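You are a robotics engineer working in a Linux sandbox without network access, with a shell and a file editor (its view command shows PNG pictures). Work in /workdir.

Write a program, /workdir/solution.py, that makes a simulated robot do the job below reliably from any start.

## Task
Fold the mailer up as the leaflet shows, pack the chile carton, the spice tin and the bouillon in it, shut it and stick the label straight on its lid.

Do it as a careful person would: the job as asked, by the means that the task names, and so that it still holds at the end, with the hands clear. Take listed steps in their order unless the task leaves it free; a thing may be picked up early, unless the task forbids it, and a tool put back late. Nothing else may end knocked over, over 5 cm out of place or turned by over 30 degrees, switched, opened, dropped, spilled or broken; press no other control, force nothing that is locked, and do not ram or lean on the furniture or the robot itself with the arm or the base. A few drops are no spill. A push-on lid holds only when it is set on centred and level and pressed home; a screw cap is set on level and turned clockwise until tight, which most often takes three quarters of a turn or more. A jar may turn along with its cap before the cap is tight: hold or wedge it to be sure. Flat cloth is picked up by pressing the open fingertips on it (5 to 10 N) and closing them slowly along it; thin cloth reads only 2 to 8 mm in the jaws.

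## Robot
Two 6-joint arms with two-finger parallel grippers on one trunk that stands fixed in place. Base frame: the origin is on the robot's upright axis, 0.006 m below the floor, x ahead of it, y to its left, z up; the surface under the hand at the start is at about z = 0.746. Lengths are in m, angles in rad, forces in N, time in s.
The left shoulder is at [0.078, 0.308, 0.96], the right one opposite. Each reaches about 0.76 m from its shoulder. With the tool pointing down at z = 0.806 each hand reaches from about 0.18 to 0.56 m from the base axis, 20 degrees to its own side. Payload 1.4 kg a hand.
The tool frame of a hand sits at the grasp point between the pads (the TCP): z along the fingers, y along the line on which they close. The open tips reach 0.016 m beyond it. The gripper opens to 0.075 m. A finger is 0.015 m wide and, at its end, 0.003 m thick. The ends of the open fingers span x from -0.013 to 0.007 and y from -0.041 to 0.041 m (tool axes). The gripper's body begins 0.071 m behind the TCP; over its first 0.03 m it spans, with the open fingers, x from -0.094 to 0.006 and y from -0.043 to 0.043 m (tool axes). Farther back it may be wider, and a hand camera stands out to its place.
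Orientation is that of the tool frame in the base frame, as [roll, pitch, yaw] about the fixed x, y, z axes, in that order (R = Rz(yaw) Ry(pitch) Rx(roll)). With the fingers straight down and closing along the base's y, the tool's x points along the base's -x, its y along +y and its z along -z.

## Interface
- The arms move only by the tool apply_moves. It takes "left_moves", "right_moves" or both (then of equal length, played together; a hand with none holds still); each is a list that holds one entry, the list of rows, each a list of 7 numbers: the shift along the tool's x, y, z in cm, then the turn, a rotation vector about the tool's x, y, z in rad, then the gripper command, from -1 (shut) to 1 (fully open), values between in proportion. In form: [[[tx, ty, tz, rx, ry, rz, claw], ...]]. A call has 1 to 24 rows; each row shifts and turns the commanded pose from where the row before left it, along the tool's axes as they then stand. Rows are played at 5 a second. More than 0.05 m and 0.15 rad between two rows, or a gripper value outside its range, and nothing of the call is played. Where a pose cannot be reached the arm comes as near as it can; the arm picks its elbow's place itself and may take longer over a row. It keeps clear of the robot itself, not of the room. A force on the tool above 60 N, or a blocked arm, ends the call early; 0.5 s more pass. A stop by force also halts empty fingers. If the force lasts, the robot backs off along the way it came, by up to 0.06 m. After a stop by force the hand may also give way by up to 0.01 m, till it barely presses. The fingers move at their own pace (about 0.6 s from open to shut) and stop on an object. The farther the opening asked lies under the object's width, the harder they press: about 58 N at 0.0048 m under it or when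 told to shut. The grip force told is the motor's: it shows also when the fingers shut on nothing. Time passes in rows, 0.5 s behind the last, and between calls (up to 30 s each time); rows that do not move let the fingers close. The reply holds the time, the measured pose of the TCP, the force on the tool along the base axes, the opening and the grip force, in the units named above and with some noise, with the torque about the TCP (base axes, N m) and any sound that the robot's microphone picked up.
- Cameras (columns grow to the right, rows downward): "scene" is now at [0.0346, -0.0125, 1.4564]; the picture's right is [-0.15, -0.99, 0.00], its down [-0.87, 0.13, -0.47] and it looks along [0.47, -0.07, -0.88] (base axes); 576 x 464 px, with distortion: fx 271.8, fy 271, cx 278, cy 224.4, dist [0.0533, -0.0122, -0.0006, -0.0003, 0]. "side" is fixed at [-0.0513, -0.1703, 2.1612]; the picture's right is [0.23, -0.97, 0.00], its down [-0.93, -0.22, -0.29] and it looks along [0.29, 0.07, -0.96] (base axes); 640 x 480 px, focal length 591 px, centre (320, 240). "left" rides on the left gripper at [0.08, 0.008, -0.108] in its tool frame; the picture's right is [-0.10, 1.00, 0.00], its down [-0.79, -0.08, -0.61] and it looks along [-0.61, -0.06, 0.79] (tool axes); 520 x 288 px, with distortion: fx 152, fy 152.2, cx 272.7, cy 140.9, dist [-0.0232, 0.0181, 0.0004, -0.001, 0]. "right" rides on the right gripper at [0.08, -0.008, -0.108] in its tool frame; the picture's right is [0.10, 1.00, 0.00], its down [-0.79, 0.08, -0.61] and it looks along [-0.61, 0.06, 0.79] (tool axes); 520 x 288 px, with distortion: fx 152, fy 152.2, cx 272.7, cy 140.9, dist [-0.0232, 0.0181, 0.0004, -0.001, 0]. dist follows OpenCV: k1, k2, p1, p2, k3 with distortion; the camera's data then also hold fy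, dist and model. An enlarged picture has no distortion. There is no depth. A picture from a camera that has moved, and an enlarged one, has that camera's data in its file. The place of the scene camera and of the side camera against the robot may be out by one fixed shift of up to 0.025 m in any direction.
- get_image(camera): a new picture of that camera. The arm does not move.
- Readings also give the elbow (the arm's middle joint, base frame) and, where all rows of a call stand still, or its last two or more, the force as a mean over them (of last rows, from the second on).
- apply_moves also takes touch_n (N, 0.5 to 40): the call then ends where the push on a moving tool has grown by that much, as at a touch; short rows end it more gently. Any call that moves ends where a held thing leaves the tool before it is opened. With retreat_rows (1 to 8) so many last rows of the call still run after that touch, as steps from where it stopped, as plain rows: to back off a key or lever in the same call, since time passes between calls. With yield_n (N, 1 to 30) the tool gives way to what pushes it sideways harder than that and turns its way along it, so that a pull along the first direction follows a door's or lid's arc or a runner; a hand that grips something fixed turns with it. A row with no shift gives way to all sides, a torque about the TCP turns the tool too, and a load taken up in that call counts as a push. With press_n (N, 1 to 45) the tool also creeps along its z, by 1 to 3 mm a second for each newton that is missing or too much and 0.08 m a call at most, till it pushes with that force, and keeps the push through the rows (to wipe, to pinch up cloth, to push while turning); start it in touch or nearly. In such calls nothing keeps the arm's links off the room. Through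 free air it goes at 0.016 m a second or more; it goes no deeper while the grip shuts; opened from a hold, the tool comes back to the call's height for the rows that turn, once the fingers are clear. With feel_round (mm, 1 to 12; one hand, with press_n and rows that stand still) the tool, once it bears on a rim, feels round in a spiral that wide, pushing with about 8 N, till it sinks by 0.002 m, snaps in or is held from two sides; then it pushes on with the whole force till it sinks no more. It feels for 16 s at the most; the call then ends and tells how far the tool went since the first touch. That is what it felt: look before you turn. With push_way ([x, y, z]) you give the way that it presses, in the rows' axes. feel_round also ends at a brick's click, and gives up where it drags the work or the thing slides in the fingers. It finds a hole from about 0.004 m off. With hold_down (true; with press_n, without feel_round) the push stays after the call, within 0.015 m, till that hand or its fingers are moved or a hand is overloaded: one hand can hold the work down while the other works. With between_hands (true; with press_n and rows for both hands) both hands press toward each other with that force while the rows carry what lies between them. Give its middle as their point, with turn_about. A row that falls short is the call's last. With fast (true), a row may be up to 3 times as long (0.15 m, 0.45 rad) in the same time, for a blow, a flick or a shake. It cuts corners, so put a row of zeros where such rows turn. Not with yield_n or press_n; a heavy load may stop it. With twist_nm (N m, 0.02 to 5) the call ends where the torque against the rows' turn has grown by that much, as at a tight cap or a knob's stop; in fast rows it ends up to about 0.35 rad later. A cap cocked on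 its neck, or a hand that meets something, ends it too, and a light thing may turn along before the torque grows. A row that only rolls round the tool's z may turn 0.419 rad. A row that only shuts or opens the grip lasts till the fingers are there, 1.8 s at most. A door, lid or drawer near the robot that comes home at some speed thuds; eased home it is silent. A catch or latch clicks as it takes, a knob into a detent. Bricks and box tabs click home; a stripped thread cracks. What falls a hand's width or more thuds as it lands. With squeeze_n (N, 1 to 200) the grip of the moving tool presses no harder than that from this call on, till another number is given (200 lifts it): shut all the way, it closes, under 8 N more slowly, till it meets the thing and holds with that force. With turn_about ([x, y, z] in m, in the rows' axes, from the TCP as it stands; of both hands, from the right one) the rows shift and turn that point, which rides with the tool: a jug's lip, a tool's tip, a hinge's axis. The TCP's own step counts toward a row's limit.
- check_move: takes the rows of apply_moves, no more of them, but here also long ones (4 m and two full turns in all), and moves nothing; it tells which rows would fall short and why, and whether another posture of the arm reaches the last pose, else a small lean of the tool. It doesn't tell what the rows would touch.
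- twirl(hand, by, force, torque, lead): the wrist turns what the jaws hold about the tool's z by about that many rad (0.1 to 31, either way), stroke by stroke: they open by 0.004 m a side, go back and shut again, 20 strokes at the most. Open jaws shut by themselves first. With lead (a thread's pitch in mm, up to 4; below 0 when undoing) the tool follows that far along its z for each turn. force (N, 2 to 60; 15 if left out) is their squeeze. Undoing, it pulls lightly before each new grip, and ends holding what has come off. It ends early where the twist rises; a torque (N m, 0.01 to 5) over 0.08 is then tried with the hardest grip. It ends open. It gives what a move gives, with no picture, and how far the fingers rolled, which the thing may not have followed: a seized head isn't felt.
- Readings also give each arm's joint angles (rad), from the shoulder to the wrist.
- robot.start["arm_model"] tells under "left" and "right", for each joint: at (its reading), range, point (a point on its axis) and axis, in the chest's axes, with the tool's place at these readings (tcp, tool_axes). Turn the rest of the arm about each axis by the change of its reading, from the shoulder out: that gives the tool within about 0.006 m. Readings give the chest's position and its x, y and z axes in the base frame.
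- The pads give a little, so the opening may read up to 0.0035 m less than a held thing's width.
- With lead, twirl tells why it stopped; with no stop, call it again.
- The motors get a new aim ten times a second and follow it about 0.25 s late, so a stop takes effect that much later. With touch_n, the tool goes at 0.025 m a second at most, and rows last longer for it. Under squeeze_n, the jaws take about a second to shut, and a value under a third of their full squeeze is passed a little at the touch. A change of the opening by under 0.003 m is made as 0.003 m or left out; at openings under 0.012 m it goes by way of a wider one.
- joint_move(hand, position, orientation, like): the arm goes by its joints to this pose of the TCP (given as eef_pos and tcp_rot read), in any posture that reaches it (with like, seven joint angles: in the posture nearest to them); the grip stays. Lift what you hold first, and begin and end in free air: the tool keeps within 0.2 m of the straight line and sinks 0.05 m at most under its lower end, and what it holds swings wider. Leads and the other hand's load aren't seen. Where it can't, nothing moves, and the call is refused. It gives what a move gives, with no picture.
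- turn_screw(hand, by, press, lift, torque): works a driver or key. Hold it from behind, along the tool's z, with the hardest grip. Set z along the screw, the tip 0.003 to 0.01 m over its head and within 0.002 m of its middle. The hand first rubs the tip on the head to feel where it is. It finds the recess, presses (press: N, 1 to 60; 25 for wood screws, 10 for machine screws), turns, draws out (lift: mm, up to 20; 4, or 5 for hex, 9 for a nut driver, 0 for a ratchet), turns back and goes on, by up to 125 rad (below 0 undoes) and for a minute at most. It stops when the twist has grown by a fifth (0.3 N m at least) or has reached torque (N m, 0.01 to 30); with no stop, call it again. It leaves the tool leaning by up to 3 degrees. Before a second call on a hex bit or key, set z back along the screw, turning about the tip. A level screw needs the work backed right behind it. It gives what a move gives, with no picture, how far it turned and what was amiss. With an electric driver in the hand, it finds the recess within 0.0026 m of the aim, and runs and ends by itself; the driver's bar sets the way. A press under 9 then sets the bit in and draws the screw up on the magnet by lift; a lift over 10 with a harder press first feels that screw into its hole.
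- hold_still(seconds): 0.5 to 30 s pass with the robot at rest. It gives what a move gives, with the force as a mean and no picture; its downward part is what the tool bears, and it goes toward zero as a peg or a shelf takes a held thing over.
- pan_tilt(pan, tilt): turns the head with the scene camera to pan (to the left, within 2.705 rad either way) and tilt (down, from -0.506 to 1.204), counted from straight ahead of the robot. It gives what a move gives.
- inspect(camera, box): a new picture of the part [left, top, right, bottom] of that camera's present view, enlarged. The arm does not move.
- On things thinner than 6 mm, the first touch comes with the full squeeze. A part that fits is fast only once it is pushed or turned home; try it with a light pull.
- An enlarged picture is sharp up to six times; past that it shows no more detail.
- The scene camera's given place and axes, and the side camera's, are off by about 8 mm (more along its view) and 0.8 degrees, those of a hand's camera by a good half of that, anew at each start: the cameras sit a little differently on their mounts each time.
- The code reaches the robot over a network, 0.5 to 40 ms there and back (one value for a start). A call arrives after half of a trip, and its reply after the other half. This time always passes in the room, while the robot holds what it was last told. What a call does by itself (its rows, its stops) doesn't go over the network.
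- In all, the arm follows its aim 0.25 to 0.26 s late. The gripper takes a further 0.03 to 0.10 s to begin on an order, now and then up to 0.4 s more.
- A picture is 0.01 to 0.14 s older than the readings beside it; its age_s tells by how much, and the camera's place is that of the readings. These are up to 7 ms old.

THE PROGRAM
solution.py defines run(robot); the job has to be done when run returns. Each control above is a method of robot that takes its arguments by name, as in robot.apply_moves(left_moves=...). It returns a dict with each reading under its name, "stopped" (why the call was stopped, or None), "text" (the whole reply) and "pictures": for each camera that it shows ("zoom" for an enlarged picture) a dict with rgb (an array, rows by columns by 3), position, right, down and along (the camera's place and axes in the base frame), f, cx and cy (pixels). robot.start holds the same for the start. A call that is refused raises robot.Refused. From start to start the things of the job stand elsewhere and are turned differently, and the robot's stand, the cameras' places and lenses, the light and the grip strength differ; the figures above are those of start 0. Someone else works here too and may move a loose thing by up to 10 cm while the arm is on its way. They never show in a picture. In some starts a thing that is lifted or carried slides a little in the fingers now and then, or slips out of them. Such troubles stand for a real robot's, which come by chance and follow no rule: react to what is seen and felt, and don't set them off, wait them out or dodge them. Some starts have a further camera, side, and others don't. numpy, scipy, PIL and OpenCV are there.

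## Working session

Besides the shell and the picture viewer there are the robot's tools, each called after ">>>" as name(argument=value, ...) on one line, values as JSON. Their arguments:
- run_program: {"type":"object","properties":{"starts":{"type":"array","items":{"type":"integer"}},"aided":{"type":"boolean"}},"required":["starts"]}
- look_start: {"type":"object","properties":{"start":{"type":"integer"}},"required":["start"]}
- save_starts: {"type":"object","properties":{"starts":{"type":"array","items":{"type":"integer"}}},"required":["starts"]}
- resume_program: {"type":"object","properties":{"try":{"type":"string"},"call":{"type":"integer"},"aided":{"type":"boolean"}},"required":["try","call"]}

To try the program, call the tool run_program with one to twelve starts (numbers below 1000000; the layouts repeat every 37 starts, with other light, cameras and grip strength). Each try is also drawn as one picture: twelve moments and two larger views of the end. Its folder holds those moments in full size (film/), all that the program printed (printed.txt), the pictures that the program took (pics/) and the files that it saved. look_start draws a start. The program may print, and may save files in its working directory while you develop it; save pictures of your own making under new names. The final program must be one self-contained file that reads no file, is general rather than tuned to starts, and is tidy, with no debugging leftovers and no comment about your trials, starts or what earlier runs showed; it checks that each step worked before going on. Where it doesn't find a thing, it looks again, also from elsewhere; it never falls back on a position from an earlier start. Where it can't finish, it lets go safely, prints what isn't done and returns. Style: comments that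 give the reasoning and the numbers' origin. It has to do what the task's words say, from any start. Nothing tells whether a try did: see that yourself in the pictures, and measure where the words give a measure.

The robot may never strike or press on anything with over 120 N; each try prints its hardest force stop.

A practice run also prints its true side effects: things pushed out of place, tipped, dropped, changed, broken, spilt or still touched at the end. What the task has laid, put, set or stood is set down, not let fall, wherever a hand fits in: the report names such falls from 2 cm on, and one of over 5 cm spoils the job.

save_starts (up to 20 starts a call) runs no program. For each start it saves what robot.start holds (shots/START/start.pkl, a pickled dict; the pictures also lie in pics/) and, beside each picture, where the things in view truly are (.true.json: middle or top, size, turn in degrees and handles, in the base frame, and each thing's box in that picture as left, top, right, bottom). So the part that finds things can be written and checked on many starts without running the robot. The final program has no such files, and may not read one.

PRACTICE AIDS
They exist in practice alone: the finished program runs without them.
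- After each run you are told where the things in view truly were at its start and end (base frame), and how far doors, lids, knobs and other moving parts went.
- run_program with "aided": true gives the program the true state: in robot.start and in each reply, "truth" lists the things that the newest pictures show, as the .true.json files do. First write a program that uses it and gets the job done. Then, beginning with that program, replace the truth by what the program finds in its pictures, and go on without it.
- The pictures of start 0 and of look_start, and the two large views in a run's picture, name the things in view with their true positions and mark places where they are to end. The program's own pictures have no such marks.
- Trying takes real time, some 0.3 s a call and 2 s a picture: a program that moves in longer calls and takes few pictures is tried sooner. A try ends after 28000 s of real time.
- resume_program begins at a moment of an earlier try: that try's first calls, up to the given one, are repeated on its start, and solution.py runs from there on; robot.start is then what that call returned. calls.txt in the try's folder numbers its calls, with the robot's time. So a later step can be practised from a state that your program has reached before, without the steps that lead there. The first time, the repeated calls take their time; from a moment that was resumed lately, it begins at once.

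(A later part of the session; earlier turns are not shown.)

```bash
cd /workdir && wc -l src/*.py && cat exp/full.py && grep -n "PACK_PLACES" src/*.py
```

```text
    10 src/05_doc.py
   131 src/10_kin.py
   239 src/15_arm.py
   142 src/20_see.py
   127 src/25_blank.py
    95 src/30_mailer.py
   180 src/35_plan.py
   195 src/40_eyes.py
   219 src/45_move.py
   218 src/47_job.py
    97 src/48_slide.py
   250 src/49_packs.py
   135 src/49_place.py
   451 src/50_fold.py
   178 src/60_lid.py
   190 src/65_label.py
    17 src/70_run.py
  2874 total
@hook(None,'label_offset')
def _(old,j):
    r=old(j); say('label offset',None if r is None else ints(r*(1000,1000,1/DEG))); return r
def run(robot):
    phases(begin(robot), *STAGES.values())
@hook(None,'lid_flaps')
def _(old,j): old(j); checkpoint('lid_flaps')
src/49_packs.py:175:PACK_PLACES = {"chile carton": -50, "spice tin": 5, "bouillon": 54}
src/49_packs.py:185:    return in_mailer(job, name)[0].max() - PACK_PLACES[name] - PACKS[name][1] / 2 / MM
src/49_packs.py:246:        insist(job, f"pack the {name}", lambda: is_packed(job, name), lambda: put_in(job, name, PACK_PLACES[name] + job.room_lacking), tries=7)
```

```bash
cd /workdir && cat src/70_run.py && cat src/49_packs.py
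```

```text
# ------------------------------------------------------------- the whole job

STAGES = {"finding the things": getting_ready, "the front wall": front_wall, "the back wall": back_wall, "the ears": ears,
          "the side walls": sides, "packing": packing, "shutting the lid": shutting, "the label": labelling}


def run(robot):
    job, todo = Job(robot), dict(STAGES)
    try:
        for name, stage in STAGES.items():
            stage(job)
            del todo[name]
    except (Trouble, robot.Refused) as trouble:
        print(f"Giving up: {trouble}. Not done: {', '.join(todo)}.")
    for arm in (job.left, job.right):
        with suppress(Trouble):
            job.withdraw(arm)
# -------------------------------------------------------- handling the packs

def pack_grip(pack, back, skew=0):
    """The hand's pose in a pack's frame: it leans back along the pack, with the fingertips 6 mm over the table."""
    return frame(turn(EZ, skew * DEG) @ turn(EY, back * DEG) @ pointing(-EZ, EX), (0, 0, 6 * MM - pack.half[2]))


def is_on_edge(pack):
    return bool(pack.half[2] > pack.half[1])


def pack_pick(job, name, back, skew):
    """The easiest way to pick up a pack, with the fingers up to `skew` degrees askew: its strain and the manoeuvre."""
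    pack = job.room.things[name]

    def pick(arm, end):
        def make(back, skew, opening):
            at = pack.pose @ pack_grip(pack, back, end + skew)
            return [Step(shifted(at, 0.045 * EZ), opening=opening), Step(at, rows=4), Step(shifted(at, 0.025 * EZ), rows=3)]

        return Manoeuvre(arm, make, {name: 40}, back=back, skew=(0, -skew, skew), opening=(0.075, 2 * pack.half[1] + 0.016, 0.075))

    return (np.inf, None) if is_on_edge(pack) else job.easiest(pick(arm, end) for arm in (job.left, job.right) for end in (0, 180))


@contextmanager
def picked_up(job, name, pick):
    """Take a pack, and give the hand's pose against it. After trouble on the way it is put back, if it is still held."""
    def is_held():
        return arm.grip_force > 1.2 and abs(arm.width - 2 * pack.half[1]) < 0.008

    arm, pack = pick.arm, job.room.things[name]
    above, at, lifted = pick.steps()
    job.travel(arm, above.pose, above.opening, rest=2)
    if job.has_moved(name, arm):
        raise Trouble(f"the {name} has moved")
    # Going down reverses some joints, which shifts the hand: so it settles only just over the pack.
    job.move(arm, [Step(shifted(at.pose, 0.02 * EZ), rows=2)])
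    job.hands.settle(arm, within=2 * MM)
    job.move(arm, [at])
    # Fingertips that bear on the table would stick to it under so light a squeeze; the arm gives 1.5 mm to the newton.
    job.move(arm, [Step(shifted(at.pose, np.clip(1.5 * (arm.force[2] - 1.5), 0, 9) * MM * EZ), rows=2)], rest=0)
    if name == "spice tin":
        job.grip(arm, 10)
    else:
        job.clasp(arm, 2 * pack.half[1])
    if not is_held():
        raise Trouble(f"the fingers have missed the {name}")
    del job.room.things[name]
    try:
        job.move(arm, [lifted])
        arm.load = carry(inverse(at.pose) @ pack.pose, np.sign(BALL) * (pack.half + 6 * MM))
        yield pack_grip(pack, pick.settings["back"], pick.settings["skew"])
    except Trouble:
        job.hands.move({arm: Step(arm.goal, rows=5)})
        if is_held() and arm.pose[2, 3] > at.pose[2, 3] + 0.01:
            job.travel(arm, above.pose)
            job.move(arm, [at])
        raise
    finally:
        arm.load = NO_LOAD


def bare_table(job, arm):
    """A test for points: do all lie on bare table? That is as pale as it is round the mailer; the floor is darker."""
    def test(points):
        return np.any([view.sample(view.project(points)[None], light) > 0.8 for view, light in seen], axis=0).all()

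    seen = []
    for view in (job.eyes.view(), job.eyes.view(arm)):
        light = soft(view.rgb.min(-1)) * view.open
        around = view.sample(view.project(carry(job.mailer.pose, EDGE_POINTS + 0.03 * EDGE_NORMALS))[None], light)
        seen.append((view, light / max(np.percentile(around, 80), 0.75)))
    return test


def grip_strain(job, arm, name, pose):
    return sum(job.strains(arm, [Step(shifted(pose, 0.045 * EZ), opening=0.075), Step(pose)], {name: 200}).values())


def is_handy(job, arm, name, pose):
    return grip_strain(job, arm, name, pose) < 4


def other_things(job, name, keep_out):
    """Points on the table that a pack has to keep off."""
    return np.vstack([keep_out, *(carry(thing.pose, np.sign(BALL) * (thing.half + 0.02))
                                  for other, thing in job.room.things.items() if other != name)]) * (1, 1, 0)


def free_spots(job, name, arm, keep_out):
    """Poses on the table for a pack, the nearest first; those from which an arm could not pack it come last."""
    pack, is_bare, others = job.room.things[name], bare_table(job, arm), other_things(job, name, keep_out)
    places = [(*(arm.chain.points[0, :2] + polar(reach, heading)), yaw) for heading in range(-60, 61, 5) for reach in np.arange(0.26, 0.57, 0.02)
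              for yaw in (*np.radians(heading + np.array([180, 150, 210])), place_of(pack.pose)[2])]
    for handy, place in product((True, False), sorted(places, key=lambda place: np.linalg.norm(place[:2] - pack.pose[:2, 3]))):
        spot = Block(on_table(*place, job.room.table + pack.half[2]), 2 * pack.half)
        if (spot.distance(others + spot.pose[2, 3] * EZ).min() > 0.022 and is_bare(carry(spot.pose, CUBE[::2] * pack.half))
                and is_handy(job, arm, name, spot.pose @ pack_grip(pack, 29)) == handy):
            yield spot.pose


def shove(job, name):
    """Move a pack that no hand can take by 60 mm, to where it is handier. The shut fingers push it square on the middle
    of a side, which topples one that stands; where there is no room for that, they bear on its top and draw it."""
    def moving(arm, way, half):
        def make(gap, out, back, spin):
            rot, top = turn(EZ, -np.pi / 2) @ leaning(arm, out, back, spin), pack.pose[:3, 3] + pack.half[2] * EZ
            start = top - (half + gap) * way - 0.008 * EZ if half else top + (0.03 - gap) * way
            end, down = start + (0.06 + gap * bool(half)) * way, NO_PUSH if half else -3.5 * EZ
            return [Step(frame(rot, at), push, 0, rows) for at, push, rows in (
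                (start + 0.04 * EZ, NO_PUSH, 1), (start, down, 5), (end, down, 12), (end + 0.04 * EZ - 0.015 * way, NO_PUSH, 4))]

        return Manoeuvre(arm, make, {name: 200}, gap=(0.03, 0.012, 0.03), out=(0, -60, 60), back=(0, -50, 62), spin=(0, -120, 120))

    def awkward(way):
        spot = Block(shifted(pack.pose, 0.06 * way), 2 * pack.half)
        strain = min(grip_strain(job, arm, name, spot.pose @ pack_grip(pack, back, end)) for arm in arms for back in (0, 29) for end in (0, 180))
        off_middle = np.hypot(spot.pose[0, 3] - 0.42, abs(spot.pose[1, 3]) - 0.32)      # of a hand's reach
        return min(strain / 4, 20) + 100 * off_middle + 10 * (spot.distance(others).min() < 5 * MM) + job.random.uniform(0, 3)

    pack, arms = job.room.things[name], (job.left, job.right)
    others = other_things(job, name, carry(job.mailer.pose, footprint(job.mailer))) + pack.pose[2, 3] * EZ
    ways = [(sign * pack.pose[:3, i], pack.half[i]) for i in range(is_on_edge(pack), 2) for sign in (1, -1)]
    ways += [(np.append(polar(1, heading), 0), 0) for heading in range(0, 360, 45) if not is_on_edge(pack)]
    ranked = sorted(((awkward(way) + 5 * (not half), way, half) for way, half in ways), key=lambda option: option[0])
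    options = {moving(arm, way, half): cost for cost, way, half in ranked[:6] for arm in arms}
    job.perform(min(options, key=lambda manoeuvre: options[manoeuvre] + job.plan(manoeuvre)))
    if is_on_edge(pack):
        del job.room.things[name]


def draw_along(job, name, shift):
    """Draw a pack along in the box with the shut fingers pressed on its top, while the other hand holds the far side wall down."""
    def make(out, back, spin):
        def at(share, up, force=0):
            rot = job.mailer.pose[:3, :3] @ leaning(arm, out, back, spin)
            return Step(frame(rot, pack.pose[:3, 3] + share * shift + (pack.half[2] + up) * EZ), -force * EZ, 0, 4)

        return [at(0.5, 0.075), at(0, 0.01), at(0, 0, 2), at(1, 0, 2), at(1, 0.01), at(1, 0.075)]

    pack = job.room.things[name]
    arm, job.steadying = (job.left, job.right) if in_mailer(job, name)[0].mean() < 0 else (job.right, job.left)
    steps = job.steps_for(Manoeuvre(arm, make, dict.fromkeys(PACKS, 30), out=(15, -20, 40), back=(15, 0, 46), spin=(20, -40, 100)))
    wall = -100 * arm.sign
    pressing((wall, wall - 1, wall + 1), (0, -40, 20), 12, height=63)(job, job.steadying, steps)
    job.reach(arm, steps[0])
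    job.move(arm, steps[1:3])
    job.bear_on({arm: steps[3]}, {arm: np.eye(3)[:2]}, {})
    pack.pose = shifted(pack.pose, shift)
    job.move(arm, steps[4:], rest=0)


def set_aside(job, name, keep_out):
    """Move a pack to where it is clear of some points and handy for packing; or at least toward that."""
    pack = job.room.things[name]
    strain, pick = pack_pick(job, name, (15, -30, 45), 8)
    if strain > 12:
        return shove(job, name)
    arm, grip = pick.arm, pack_grip(pack, pick.settings["back"], pick.settings["skew"])
    blank = carry(job.mailer.pose, footprint(job.mailer))       # with an awkward grip, only a halfway place may be in reach
    ways = (spot @ frame(turn(EZ, end)) @ grip for points in (keep_out, blank) for spot in free_spots(job, name, arm, points) for end in (0, np.pi))
    down = next((pose for pose in ways if is_handy(job, arm, name, pose)), None)
    if down is None:
        return shove(job, name)
    with picked_up(job, name, pick):
        job.travel(arm, shifted(down, 0.025 * EZ))
        job.move(arm, [Step(shifted(down, -MM * EZ), rows=5)])
    job.room.things[name] = Block(down @ inverse(grip), 2 * pack.half)
    job.withdraw(arm)


# Where each pack is set down (mm along the mailer's x): side by side, a fingertip apart, and 10 mm clear of where
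# the lid's wings come down. The last one pushes the tin up to the first.
PACK_PLACES = {"chile carton": -50, "spice tin": 5, "bouillon": 54}


def in_mailer(job, name):
    """A pack's corners: their x, y and z (mm) in the mailer's frame."""
    return carry(inverse(job.mailer.pose), job.room.things[name].corners()).T / MM


def overhang(job, name):
    """How many mm a pack reaches from its own place into that of the next."""
    return in_mailer(job, name)[0].max() - PACK_PLACES[name] - PACKS[name][1] / 2 / MM


def pack_lowering(job, arm, x, size, grip):
    def make(lean):
        def at(x, z):
            """The fingers are thick at the height of the rim: beside a wall they lean away from it."""
            tilt = -np.sign(x) * lean * DEG
            middle = (x * MM, 3 * MM, z * MM + (CARD + size[2] + size[1] * abs(tilt)) / 2)
            return job.mailer.pose @ frame(turn(EY, tilt) @ turn(EZ, -np.pi / 2), middle) @ grip

        aside = np.interp(x, (-30, 0, 20, 50), (0, 9, 9, 6))      # it comes down clear of the one before
        return [Step(at(0.9 * x + aside / 2, 80)), Step(at(x + aside, 32)), Step(at(x + aside, 4), rows=3), Step(at(x, 3), rows=2),
                Step(at(x, -1), rows=2), Step(at(x, -1), opening=size[1] + 0.005, rows=3),
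                Step(at(0.9 * x, 24), rows=3), Step(at(0.5 * x, 90))]

    return Manoeuvre(arm, make, dict.fromkeys(PACKS, 60), lean=(0, 0, 16))


def put_in(job, name, x):
    # The hand leans back, or the fingers' slanting edge would meet the open lid.
    strain, pick = pack_pick(job, name, (29, 26, 46), 6)
    if strain > 12:
        middle = job.room.things[name].pose[:3, 3]
        if job.mailer.encloses(middle):      # but it lies too near a wall
            return draw_along(job, name, (carry(job.mailer.pose, x * MM * EX) - middle) * (1, 1, 0))
        return set_aside(job, name, around(job.mailer.corners(), 0.04))
    arm, size = pick.arm, 2 * job.room.things[name].half
    with picked_up(job, name, pick) as grip:
        job.travel(arm, job.steps_for(pack_lowering(job, arm, x, size, grip))[0].pose, rest=2)
        job.look()
        # It may have slid between the fingers on the way.
        match, held = fit_pack(job.eyes.view(arm), name, Block(arm.pose @ inverse(grip), size), free=(0, 4))
        if match > 0.7:
            grip = shifted(grip, -(grip @ inverse(arm.pose) @ held)[0, 3] * EX)
        steps = job.steps_for(pack_lowering(job, arm, x, size, grip))
        job.move(arm, steps[:2])
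        job.hands.settle(arm, within=1.5 * MM)
        job.move(arm, steps[2:3], rest=0)
        if arm.pose[2, 3] > arm.goal[2, 3] + 8 * MM:
            job.room_lacking = min(job.room_lacking + 3, 8)
            raise Trouble(f"the {name} has come down on something")
        job.bear_on({arm: steps[3]}, {arm: job.mailer.pose[:3, :1].T}, leads := {})
        down, opened = moved(steps[4:6], leads[arm])
        job.move(arm, [down])
    job.release(arm, opened)
    job.room.things[name] = Block(steps[4].pose @ inverse(grip), size)
    job.room.things[name].pose[:3, :3] = turn(EZ, place_of(job.mailer.pose)[2] - np.pi / 2)
    job.move(arm, steps[6:], rest=0)


def is_packed(job, name):
    """Whether a pack lies clear of the lid's wings and of its tuck flap, and leaves room for the next."""
    job.find(name)
    x, y, _ = in_mailer(job, name)
    return np.abs(x).max() < 87 and overhang(job, name) < 11 and -62 < y.min() and y.max() < 68


def packing(job):
    making_room(job)
    for name in 2 * list(PACKS):      # twice, as one may have pushed another
        insist(job, f"pack the {name}", lambda: is_packed(job, name), lambda: put_in(job, name, PACK_PLACES[name] + job.room_lacking), tries=7)
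        job.room_lacking = 0.7 * max(overhang(job, name), 0)
    job.hiding = [carry(inverse(job.mailer.pose), job.room.things.pop(name).corners(3 * MM)) for name in PACKS]
```

```bash
cd /workdir && sed -i 's/PACK_PLACES = {"chile carton": -50, "spice tin": 5, "bouillon": 54}/PACK_PLACES = {"chile carton": -52, "spice tin": 3, "bouillon": 52}/' src/49_packs.py && ./mk exp/full.py && python3 -c "import solution" && cat dev.py | head -120
```

```text
# ---------------------------------------------------------------- dev helpers
import pickle, os, time, sys, io, traceback
from PIL import Image
cv2.setNumThreads(1)
np.set_printoptions(precision=4, suppress=True, linewidth=170)
class D:
    job=None; T0=None; M0=None; k=0; out=None; truth={}; seen={}; dry=False; use_truth=False; quiet=False; keep=True; t0=time.process_time()
def say(*a,loud=False):
    t=' '.join(' '.join(str(x) for x in a).split())
    if D.dry or loud: print(t)
    if not D.dry:
        D.out=D.out or open('log.txt','w'); D.out.write(t+'\n'); D.out.flush()
def extra(r): return [l for l in r['text'].split('\n') if l and not l.startswith(('time:','left_','right_','chest ','head pan','stops so far')) and 'joints allow' not in l]
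class Rec:
    def __init__(s, robot, n=0):
        s.r = robot; s.start = robot.start; s.Refused = robot.Refused; s.n = n; s.last = robot.start; s.note(s.start)
    def note(s,r):
        if 'time' in r: s.time=r['time']
        for t in r.get('truth',()): D.truth[t['name']]=t|{'n':s.n}
    def __getattr__(s, name):
        def f(**k):
            try: r = getattr(s.r, name)(**k)
            except s.Refused as e: say('!! refused',s.n,name,e); raise
            if name=='check_move': return r
            s.n += 1; s.last = r; s.note(r); e=extra(r)
            if e and name not in ('get_image','inspect','pan_tilt'): say('!!',s.n,where(),*e)
            return r
        return f
def where():
    f=sys._getframe(1)
    while f and ('job' not in f.f_locals or f.f_code.co_name[0]=='<'): f=f.f_back
    return f.f_code.co_name if f else ''
SHORT={'front wall':'F','back wall':'B','lid':'lid','tuck flap':'tuck'}
for _s in SIDES:
    for _a,_b in (('front ear','fe'),('back ear','be'),('outer wall','o'),('wall top','t'),('inner wall','i'),('lid wing','w')): SHORT[_s+' '+_a]=_s[0].upper()+_b
def read_pose(r,s): return frame(Rotation.from_euler('xyz',r[s+'_tcp_rot']).as_matrix(), r[s+'_eef_pos'])
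def ints(v,k=1): return ','.join(str(int(round(x*k))) for x in v)
def changed(k,v):
    if isinstance(v,str) and D.seen.get(k)==v or not isinstance(v,str) and abs(D.seen.get(k,0)-v)<(1 if abs(v)<4 else 2.5): return False
    D.seen[k]=v; return True
def tru():
    t=D.truth; out=[]
    for n in ('mailer',*PACKS,'label','label feeder'):
        if n in t:
            m=t[n]; M=f"{n.split()[-1][:3].upper()}{ints(m['centre'],1000)}/{m['yaw']:.0f}/{m['tilt']}"
            if changed(n,M): out.append(M)
    return ' '.join(out+[f"{b}{t['mailer '+a]['now']:.{int(abs(t['mailer '+a]['now'])<4)}f}" for a,b in SHORT.items() if 'mailer '+a in t and changed(b,t['mailer '+a]['now'])])
def TM():
    t=D.truth; c=np.array(t['mailer']['centre']); a=[t['mailer']['yaw']*DEG]
    for n,o in (('right outer wall',0),('left outer wall',np.pi),('back wall',-np.pi/2),('front wall',np.pi/2)):
        if t.get('mailer '+n,{}).get('n')==t['mailer']['n']: d=t['mailer '+n]['pivot']-c; a.append(a[0]+wrap(np.arctan2(d[1],d[0])+o-a[0]))
    return frame(turn(EZ,np.mean(a)),c)
def true_pose(n):
    t=D.truth[n]; return D.M0@inverse(D.T0)@(TM() if n=='mailer' else frame(turn(EZ,t['yaw']*DEG),t['centre']))
def show(tag,arms):
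    j=D.job; M=j.mailer.pose; f=lambda T:carry(inverse(M),T[:3,3])*1000; r=j.hands.robot
    say(r.n,tag,*[f"{a.side[0]}{ints(f(a.goal))} e{ints(f(a.pose)-f(a.goal))} f{ints(a.force@M[:3,:3])}"+(f" w{a.width*1000:.1f}/{r.last[a.side+'_grip_force']:.0f}" if a.width>.001 and r.last.get(a.side+'_grip_force',0)>1.5 else '') for a in arms],'|',tru())
def save_pic(rgb,name=None):
    im=np.ascontiguousarray(rgb); n=D.job.hands.robot.n; cv2.putText(im,str(n),(5,25),0,.8,(255,255,0),2); D.k+=1; Image.fromarray(im).save(name or f's{D.k:02d}.png')
def snap(arm=None,at=(0,20,30),w=260):
    j=D.job; v=j.eyes.view(arm,None if arm and w==260 else carry(j.mailer.pose,np.array(at)*MM)+w*MM*BALL); save_pic(np.uint8(np.clip(v.rgb*220,0,255)))
def hook(owner,name):
    def deco(f):
        old=getattr(owner,name) if owner else globals()[name]; g=lambda *a,**k:f(old,*a,**k)
        setattr(owner,name,g) if owner else globals().__setitem__(name,g)
    return deco
@hook(Hands,'move')
def _(old,s,paths,**k):
    st=old(s,paths,**k)
    if not D.dry and (st or not k.get('by_joints')): show(where(),paths)
    elif not D.dry and (t:=tru()): say(s.robot.n,where(),'travel |',t)
    return st
@hook(Mover,'plan')
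def _(old,s,m,beside=None):
    t=time.process_time(); c=old(s,m,beside)
    if m.free and c>8 and (D.dry or not D.quiet): say('plan',m.arm.side[0],getattr(m.make,'func',m.make).__qualname__.replace('.<locals>.make',''),' '.join(f'{k}={v:.2g}' if abs(v)<1 else f'{k}={v:.0f}' for k,v in m.settings.items()),'|',*[f'{SHORT.get(k,k)}:{v:.0f}' for k,v in s.strains(m.arm,m.steps(),m.touch,beside).items() if v>1],f'({time.process_time()-t:.0f}s)')
    return c
@hook(Mover,'easiest')
def _(old,s,ms):
    D.quiet=True; c,m=old(s,ms); D.quiet=False
    if not D.dry and c>5: say('easiest',m.arm.side[0],getattr(m.make,'func',m.make).__qualname__.split('.')[0],ints(m.settings.values()),*[f'{SHORT.get(k,k)}:{v:.0f}' for k,v in s.strains(m.arm,m.steps(),m.touch).items() if v>1])
    return c,m
@hook(None,'choose_work_place')
def _(old,*a): T=old(*a); t=ints(place_of(T)*(100,100,1/DEG)); changed('place',t) and say('place',t); return T
_print=print
def print(*a,**k):
    if not D.dry and str(a[0]).strip() and sys._getframe(1).f_code.co_name!='say': say('>>',*a)
    _print(*a,**k)
@hook(Mover,'clear_way')
def _(old,s,arm,pose,o):
    w=old(s,arm,pose,o); S=s.way_strains(arm,[arm.aim,*w,arm.roughly(pose)[0]],o)
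    if S.max()>max(S[0],S[-1])+5 or S.max()>30: say('travel strain',where(),arm.side[0],ints([S[0],S.max(),S[-1]]),*[f'{SHORT.get(k,k)}:{v:.0f}' for k,v in s.strains(arm,[Step(pose,opening=o)]).items() if v>9])
    return w
D.lags={}
@hook(Mover,'travel')
def _(old,s,arm,*a,**k):
    old(s,arm,*a,**k)
    if k.get('rest',0)>=2 and not D.dry: D.lags.setdefault(arm.side,[]).append((arm.chain.solve(arm.command)[0]-arm.q,arm.way,arm.q,arm.weight_torques(arm.q))); pickle.dump(D.lags,open('lags.pkl','wb'))
@hook(Job,'recheck')
def _(old,s,name,camera=None,*a,**k):
    ok=old(s,name,camera,*a,**k); e=''
    if ok and name in D.truth and D.M0 is not None: T=s.room.things[name].pose; G=inverse(true_pose(name))@T; e=f'err {ints(G[:3,3],1000)}/{wrap(place_of(G)[2]/DEG,180):.0f}'
    if not D.dry: say(s.hands.robot.n,'recheck',name,camera and camera.side,ok,f'{D.match:.2f}',e)
    return ok
@hook(None,'likeness')
def _(old,*a): D.match=old(*a); return D.match
@hook(None,'seek_leaflet')
def _(old,*a): r=old(*a); say('leaflet',f'{r[0]:.2f}',ints(r[1].pose[:3,3],1000)); return r
@hook(None,'fit_errors')
def _(old,shots,*a):
    M=old(shots,*a); say('calibrated on',len(shots),'shots')
    if 'mailer' in D.truth: D.M0,D.T0=M,TM(); say('gauge',ints(place_of(inverse(D.T0)@M)*(1000,1000,1/DEG)),round((M-D.T0)[2,3]*1000))
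    return M
@hook(None,'fit_mailer')
def _(old,views,mailer,creases,unsure):
    t=time.process_time(); match,seen=old(views,mailer,creases,unsure); n=D.job.hands.robot.n; e=[]; true=None
    if D.M0 is not None and D.job.room.slack==0 and D.truth['mailer']['n']>n-len(views):
        true=Mailer(true_pose('mailer'),{k:D.truth['mailer '+k]['now'] for k in SHORT if 'mailer '+k in D.truth}); g=place_of(inverse(true.pose)@seen.pose)*(1000,1000,1/DEG)
        if np.abs(g*(1,1,3)).max()>1.5: e.append(f'{g[0]:.1f},{g[1]:.1f}/{g[2]:.1f}')
        tot=lambda m,k:m.angles[k]+m.angles[k.replace('inner wall','wall top')]*('inner' in k)
```

>>> run_program(starts=[70,71,65,57,72,73,74,75,76,77,78,79], aided=true)

```text
start 70: the program ran to its end; ended at 918 s after 552 calls; force stops 0; side effects: none; picture: runs/096_start70/film.png
truly, at the start (base frame, m): mailer middle [0.257, 0.107, 0.747], turned -87.0 degrees; chile carton middle [0.297, 0.569, 0.754], turned -107.0 degrees; mailer inside top [0.261, 0.107, 0.748], turned -87.0 degrees; spice tin middle [0.222, 0.402, 0.754], turned -85.0 degrees; bouillon middle [0.3, -0.209, 0.753], turned 1.0 degrees; label middle [0.448, -0.101, 0.821], turned -102.0 degrees; mailer left inner wall middle [0.247, 0.311, 0.747], turned to 0.0 degrees (shut 90.0, open 0.0); mailer left wall top middle [0.249, 0.277, 0.747], turned to 0.0 degrees (shut 90.0, open 0.0); mailer left outer wall middle [0.25, 0.242, 0.747], turned to 0.0 degrees (shut 90.0, open 0.0); mailer left back ear middle [0.347, 0.241, 0.747], turned to 0.0 degrees (shut 90.0, open 0.0); mailer left front ear middle [0.154, 0.232, 0.747], turned to -0.0 degrees (shut 90.0, open 0.0); mailer left lid wing middle [0.447, 0.232, 0.747],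 turned to 0.0 degrees (shut 90.0, open 0.0); mailer right inner wall middle [0.267, -0.097, 0.747], turned to 0.0 degrees (shut 90.0, open 0.0); label feeder middle [0.481, -0.108, 0.783], turned -102.0 degrees; mailer back wall middle [0.355, 0.112, 0.747], turned to -0.0 degrees (shut 90.0, open 0.0); mailer right wall top middle [0.265, -0.063, 0.747], turned to 0.0 degrees (shut 90.0, open 0.0)
truly, at the end (base frame, m): mailer middle [0.381, 0.261, 0.747], turned -88.0 degrees; chile carton middle [0.3, 0.639, 0.754], turned -155.0 degrees; mailer inside top [0.385, 0.261, 0.749], turned -88.0 degrees; spice tin middle [0.484, 0.594, 0.754], turned -145.0 degrees; bouillon middle [0.3, -0.209, 0.753], turned 1.0 degrees; label middle [0.448, -0.101, 0.821], turned -102.0 degrees; mailer left front ear middle [0.289, 0.387, 0.769], turned to 0.4 degrees (shut 90.0, open 0.0); mailer front wall middle [0.293, 0.258, 0.77], turned to 47.4 degrees (shut 90.0, open 0.0); mailer left outer wall middle [0.376, 0.396, 0.747], turned to 0.0 degrees (shut 90.0, open 0.0); mailer left wall top middle [0.375, 0.43, 0.747], turned to 0.5 degrees (shut 90.0, open 0.0); mailer left inner wall middle [0.373, 0.465, 0.748], turned to 0.6 degrees (shut 90.0, open 0.0); mailer left back ear middle [0.473, 0.394, 0.747], turned to 0.7 degrees (shut 90.0, open 0.0); mailer back wall middle [0.479, 0.264, 0.747], turned to -0.0 degrees (shut 90.0, open 0.0); mailer right front ear middle [0.298, 0.128, 0.769], turned to -1.4 degrees (shut 90.0, open 0.0); mailer right outer wall middle [0.386, 0.126, 0.747], turned to 0.0 degrees (shut 90.0, open 0.0); mailer left lid wing middle [0.573, 0.383, 0.747], turned to 0.7 degrees (shut 90.0, open 0.0)
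truly, parts that move: mailer left inner wall turns from 90 (shut) to 0 (open) degrees: 0 at the start, 0 to 1.8 on the way, 0.6 at the end; mailer left wall top turns from 90 (shut) to 0 (open) degrees: 0 at the start, 0 to 1.8 on the way, 0.5 at the end; mailer left outer wall turns from 90 (shut) to 0 (open) degrees: 0 at the start, 0 to 2.2 on the way, 0 at the end; mailer left back ear turns from 90 (shut) to 0 (open) degrees: 0 at the start, 0 to 7.2 on the way, 0.7 at the end; mailer left front ear turns from 90 (shut) to 0 (open) degrees: -0 at the start, -0 to 0.4 on the way, 0.4 at the end; mailer left lid wing turns from 90 (shut) to 0 (open) degrees: 0 at the start, 0 to 0.7 on the way, 0.7 at the end; mailer right inner wall turns from 90 (shut) to 0 (open) degrees: 0 at the start, 0 to 2.8 on the way, 1.1 at the end; mailer back wall turns from 90 (shut) to 0 (open) degrees: -0 at the start, -0.2 to 1.5 on the way, -0 at the end

start 71: the program ran to its end; ended at 1434 s after 760 calls; force stops 0; side effects: none; picture: runs/096_start71/film.png
truly, at the start (base frame, m): mailer middle [0.271, 0.0, 0.736], turned -124.0 degrees; chile carton middle [0.261, 0.404, 0.744], turned 169.0 degrees; mailer inside top [0.274, -0.002, 0.738], turned -124.0 degrees; spice tin middle [0.36, 0.296, 0.743], turned 112.0 degrees; bouillon middle [0.281, -0.265, 0.743], turned -102.0 degrees; label middle [0.424, -0.329, 0.81], turned -126.0 degrees; mailer left inner wall middle [0.384, 0.17, 0.736], turned to 0.0 degrees (shut 90.0, open 0.0); mailer left wall top middle [0.365, 0.141, 0.736], turned to 0.0 degrees (shut 90.0, open 0.0); mailer left outer wall middle [0.346, 0.112, 0.736], turned to 0.0 degrees (shut 90.0, open 0.0); mailer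 left front ear middle [0.263, 0.162, 0.736], turned to -0.0 degrees (shut 90.0, open 0.0); mailer left back ear middle [0.424, 0.054, 0.736], turned to 0.0 degrees (shut 90.0, open 0.0); mailer right back ear middle [0.279, -0.162, 0.736], turned to 0.0 degrees (shut 90.0, open 0.0); mailer right lid wing middle [0.37, -0.205, 0.736], turned to 0.0 degrees (shut 90.0, open 0.0); mailer back wall middle [0.353, -0.055, 0.736], turned to -0.0 degrees (shut 90.0, open 0.0); mailer right outer wall middle [0.196, -0.112, 0.736], turned to 0.0 degrees (shut 90.0, open 0.0); mailer front wall middle [0.19, 0.054, 0.736], turned to 0.0 degrees (shut 90.0, open 0.0)
truly, at the end (base frame, m): mailer middle [0.377, -0.002, 0.736], turned -91.0 degrees; chile carton middle [0.391, 0.058, 0.747], turned -180.0 degrees; mailer inside top [0.381, -0.002, 0.738], turned -91.0 degrees; spice tin middle [0.382, 0.002, 0.746], turned 179.0 degrees; label middle [0.377, -0.02, 0.799], turned -91.0 degrees; label feeder middle [0.451, -0.349, 0.772], turned -126.0 degrees; mailer right wall top middle [0.375, -0.102, 0.8], turned to 81.4 degrees (shut 90.0, open 0.0); mailer left wall top middle [0.379, 0.098, 0.8], turned to 80.2 degrees (shut 90.0, open 0.0); mailer right outer wall middle [0.375, -0.105, 0.768], turned to 89.6 degrees (shut 90.0, open 0.0); mailer left front ear middle [0.342, 0.099, 0.767], turned to 89.6 degrees (shut 90.0, open 0.0); mailer left outer wall middle [0.379, 0.102, 0.768], turned to 89.6 degrees (shut 90.0, open 0.0); mailer right inner wall middle [0.375, -0.098, 0.769], turned to 97.9 degrees (shut 90.0, open 0.0); mailer right lid wing middle [0.375, -0.094, 0.774], turned to 89.1 degrees (shut 90.0, open 0.0); mailer left inner wall middle [0.379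, 0.095, 0.77], turned to 99.0 degrees (shut 90.0, open 0.0); mailer left lid wing middle [0.378, 0.089, 0.774], turned to 92.3 degrees (shut 90.0, open 0.0); mailer right back ear middle [0.411, -0.102, 0.766], turned to 89.6 degrees (shut 90.0, open 0.0)
truly, parts that move: mailer left inner wall turns from 90 (shut) to 0 (open) degrees: 0 at the start, 0 to 107.7 on the way, 99 at the end; mailer left wall top turns from 90 (shut) to 0 (open) degrees: 0 at the start, 0 to 98.9 on the way, 80.2 at the end; mailer left outer wall turns from 90 (shut) to 0 (open) degrees: 0 at the start, -0.2 to 90.4 on the way, 89.6 at the end; mailer left front ear turns from 90 (shut) to 0 (open) degrees: -0 at the start, -27.9 to 164.4 on the way, 89.6 at the end; mailer left back ear turns from 90 (shut) to 0 (open) degrees: 0 at the start, -10 to 158.8 on the way, 89.6 at the end; mailer right back ear turns from 90 (shut) to 0 (open) degrees: 0 at the start, -10 to 152.6 on the way, 89.6 at the end; mailer right lid wing turns from 90 (shut) to 0 (open) degrees: 0 at the start, 0 to 148.7 on the way, 89.1 at the end; mailer back wall turns from 90 (shut) to 0 (open) degrees: -0 at the start, -0 to 140.7 on the way, 90.8 at the end

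start 65: the program ran to its end; ended at 1233 s after 676 calls; force stops 0; side effects: none; picture: runs/096_start65/film.png
truly, at the start (base frame, m): mailer middle [0.306, -0.034, 0.732], turned -51.0 degrees; chile carton middle [0.315, 0.368, 0.739], turned 85.0 degrees; mailer inside top [0.309, -0.031, 0.733], turned -51.0 degrees; spice tin middle [0.229, 0.258, 0.739], turned 162.0 degrees; bouillon middle [0.24, -0.261, 0.738], turned -97.0 degrees; label middle [0.425, -0.355, 0.806], turned -48.0 degrees; mailer right front ear middle [0.312, -0.196, 0.732], turned to -0.0 degrees (shut 90.0, open 0.0); mailer right outer wall middle [0.391, -0.139, 0.732], turned to 0.0 degrees (shut 90.0, open 0.0); mailer right wall top middle [0.413, -0.166, 0.732], turned to 0.0 degrees (shut 90.0, open 0.0); mailer right inner wall middle [0.434, -0.193, 0.732], turned to 0.0 degrees (shut 90.0, open 0.0); label feeder middle [0.449, -0.333, 0.768], turned -48.0 degrees; mailer left outer wall middle [0.222, 0.071, 0.732], turned to 0.0 degrees (shut 90.0, open 0.0); mailer left wall top middle [0.2, 0.098, 0.732], turned to 0.0 degrees (shut 90.0, open 0.0); mailer left back ear middle [0.3, 0.128, 0.732], turned to 0.0 degrees (shut 90.0, open 0.0); mailer front wall middle [0.23, -0.095, 0.732], turned to 0.0 degrees (shut 90.0, open 0.0); mailer left inner wall middle [0.178, 0.125, 0.732], turned to 0.0 degrees (shut 90.0, open 0.0)
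truly, at the end (base frame, m): mailer middle [0.396, 0.007, 0.732], turned -88.0 degrees; chile carton middle [0.397, 0.062, 0.742], turned 0.0 degrees; mailer inside top [0.4, 0.007, 0.733], turned -88.0 degrees; spice tin middle [0.416, 0.004, 0.742], turned -180.0 degrees; bouillon middle [0.41, -0.054, 0.741], turned 175.0 degrees; label middle [0.425, -0.355, 0.806], turned -48.0 degrees; label feeder middle [0.449, -0.333, 0.768], turned -48.0 degrees; mailer left lid wing middle [0.458, 0.125, 0.862], turned to 9.0 degrees (shut 90.0, open 0.0); mailer left wall top middle [0.393, 0.107, 0.796], turned to 82.0 degrees (shut 90.0, open 0.0); mailer right lid wing middle [0.469, -0.106, 0.862], turned to 1.0 degrees (shut 90.0, open 0.0); mailer right wall top middle [0.4, -0.093, 0.796], turned to 81.1 degrees (shut 90.0, open 0.0); mailer left front ear middle [0.356, 0.106, 0.763], turned to 89.6 degrees (shut 90.0, open 0.0); mailer left outer wall middle [0.393, 0.111, 0.764], turned to 89.6 degrees (shut 90.0, open 0.0); mailer left inner wall middle [0.393, 0.104, 0.765], turned to 97.2 degrees (shut 90.0, open 0.0); mailer right outer wall middle [0.4, -0.096, 0.764], turned to 89.6 degrees (shut 90.0, open 0.0); mailer right inner wall middle [0.4, -0.089, 0.765], turned to 98.2 degrees (shut 90.0, open 0.0)
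truly, parts that move: mailer right front ear turns from 90 (shut) to 0 (open) degrees: -0 at the start, -27.9 to 157.6 on the way, 89.6 at the end; mailer right outer wall turns from 90 (shut) to 0 (open) degrees: 0 at the start, -0.1 to 90.4 on the way, 89.6 at the end; mailer right wall top turns from 90 (shut) to 0 (open) degrees: 0 at the start, 0 to 98.3 on the way, 81.1 at the end; mailer right inner wall turns from 90 (shut) to 0 (open) degrees: 0 at the start, 0 to 110.8 on the way, 98.2 at the end; mailer left outer wall turns from 90 (shut) to 0 (open) degrees: 0 at the start, -0.3 to 90.4 on the way, 89.6 at the end; mailer left wall top turns from 90 (shut) to 0 (open) degrees: 0 at the start, 0 to 98.6 on the way, 82 at the end; mailer left back ear turns from 90 (shut) to 0 (open) degrees: 0 at the start, -22.6 to 156.7 on the way, 89.6 at the end; mailer front wall turns from 90 (shut) to 0 (open) degrees: 0 at the start, 0 to 146.6 on the way, 89.5 at the end

start 57: the program ran to its end; ended at 1332 s after 708 calls; force stops 0; side effects: none; picture: runs/096_start57/film.png
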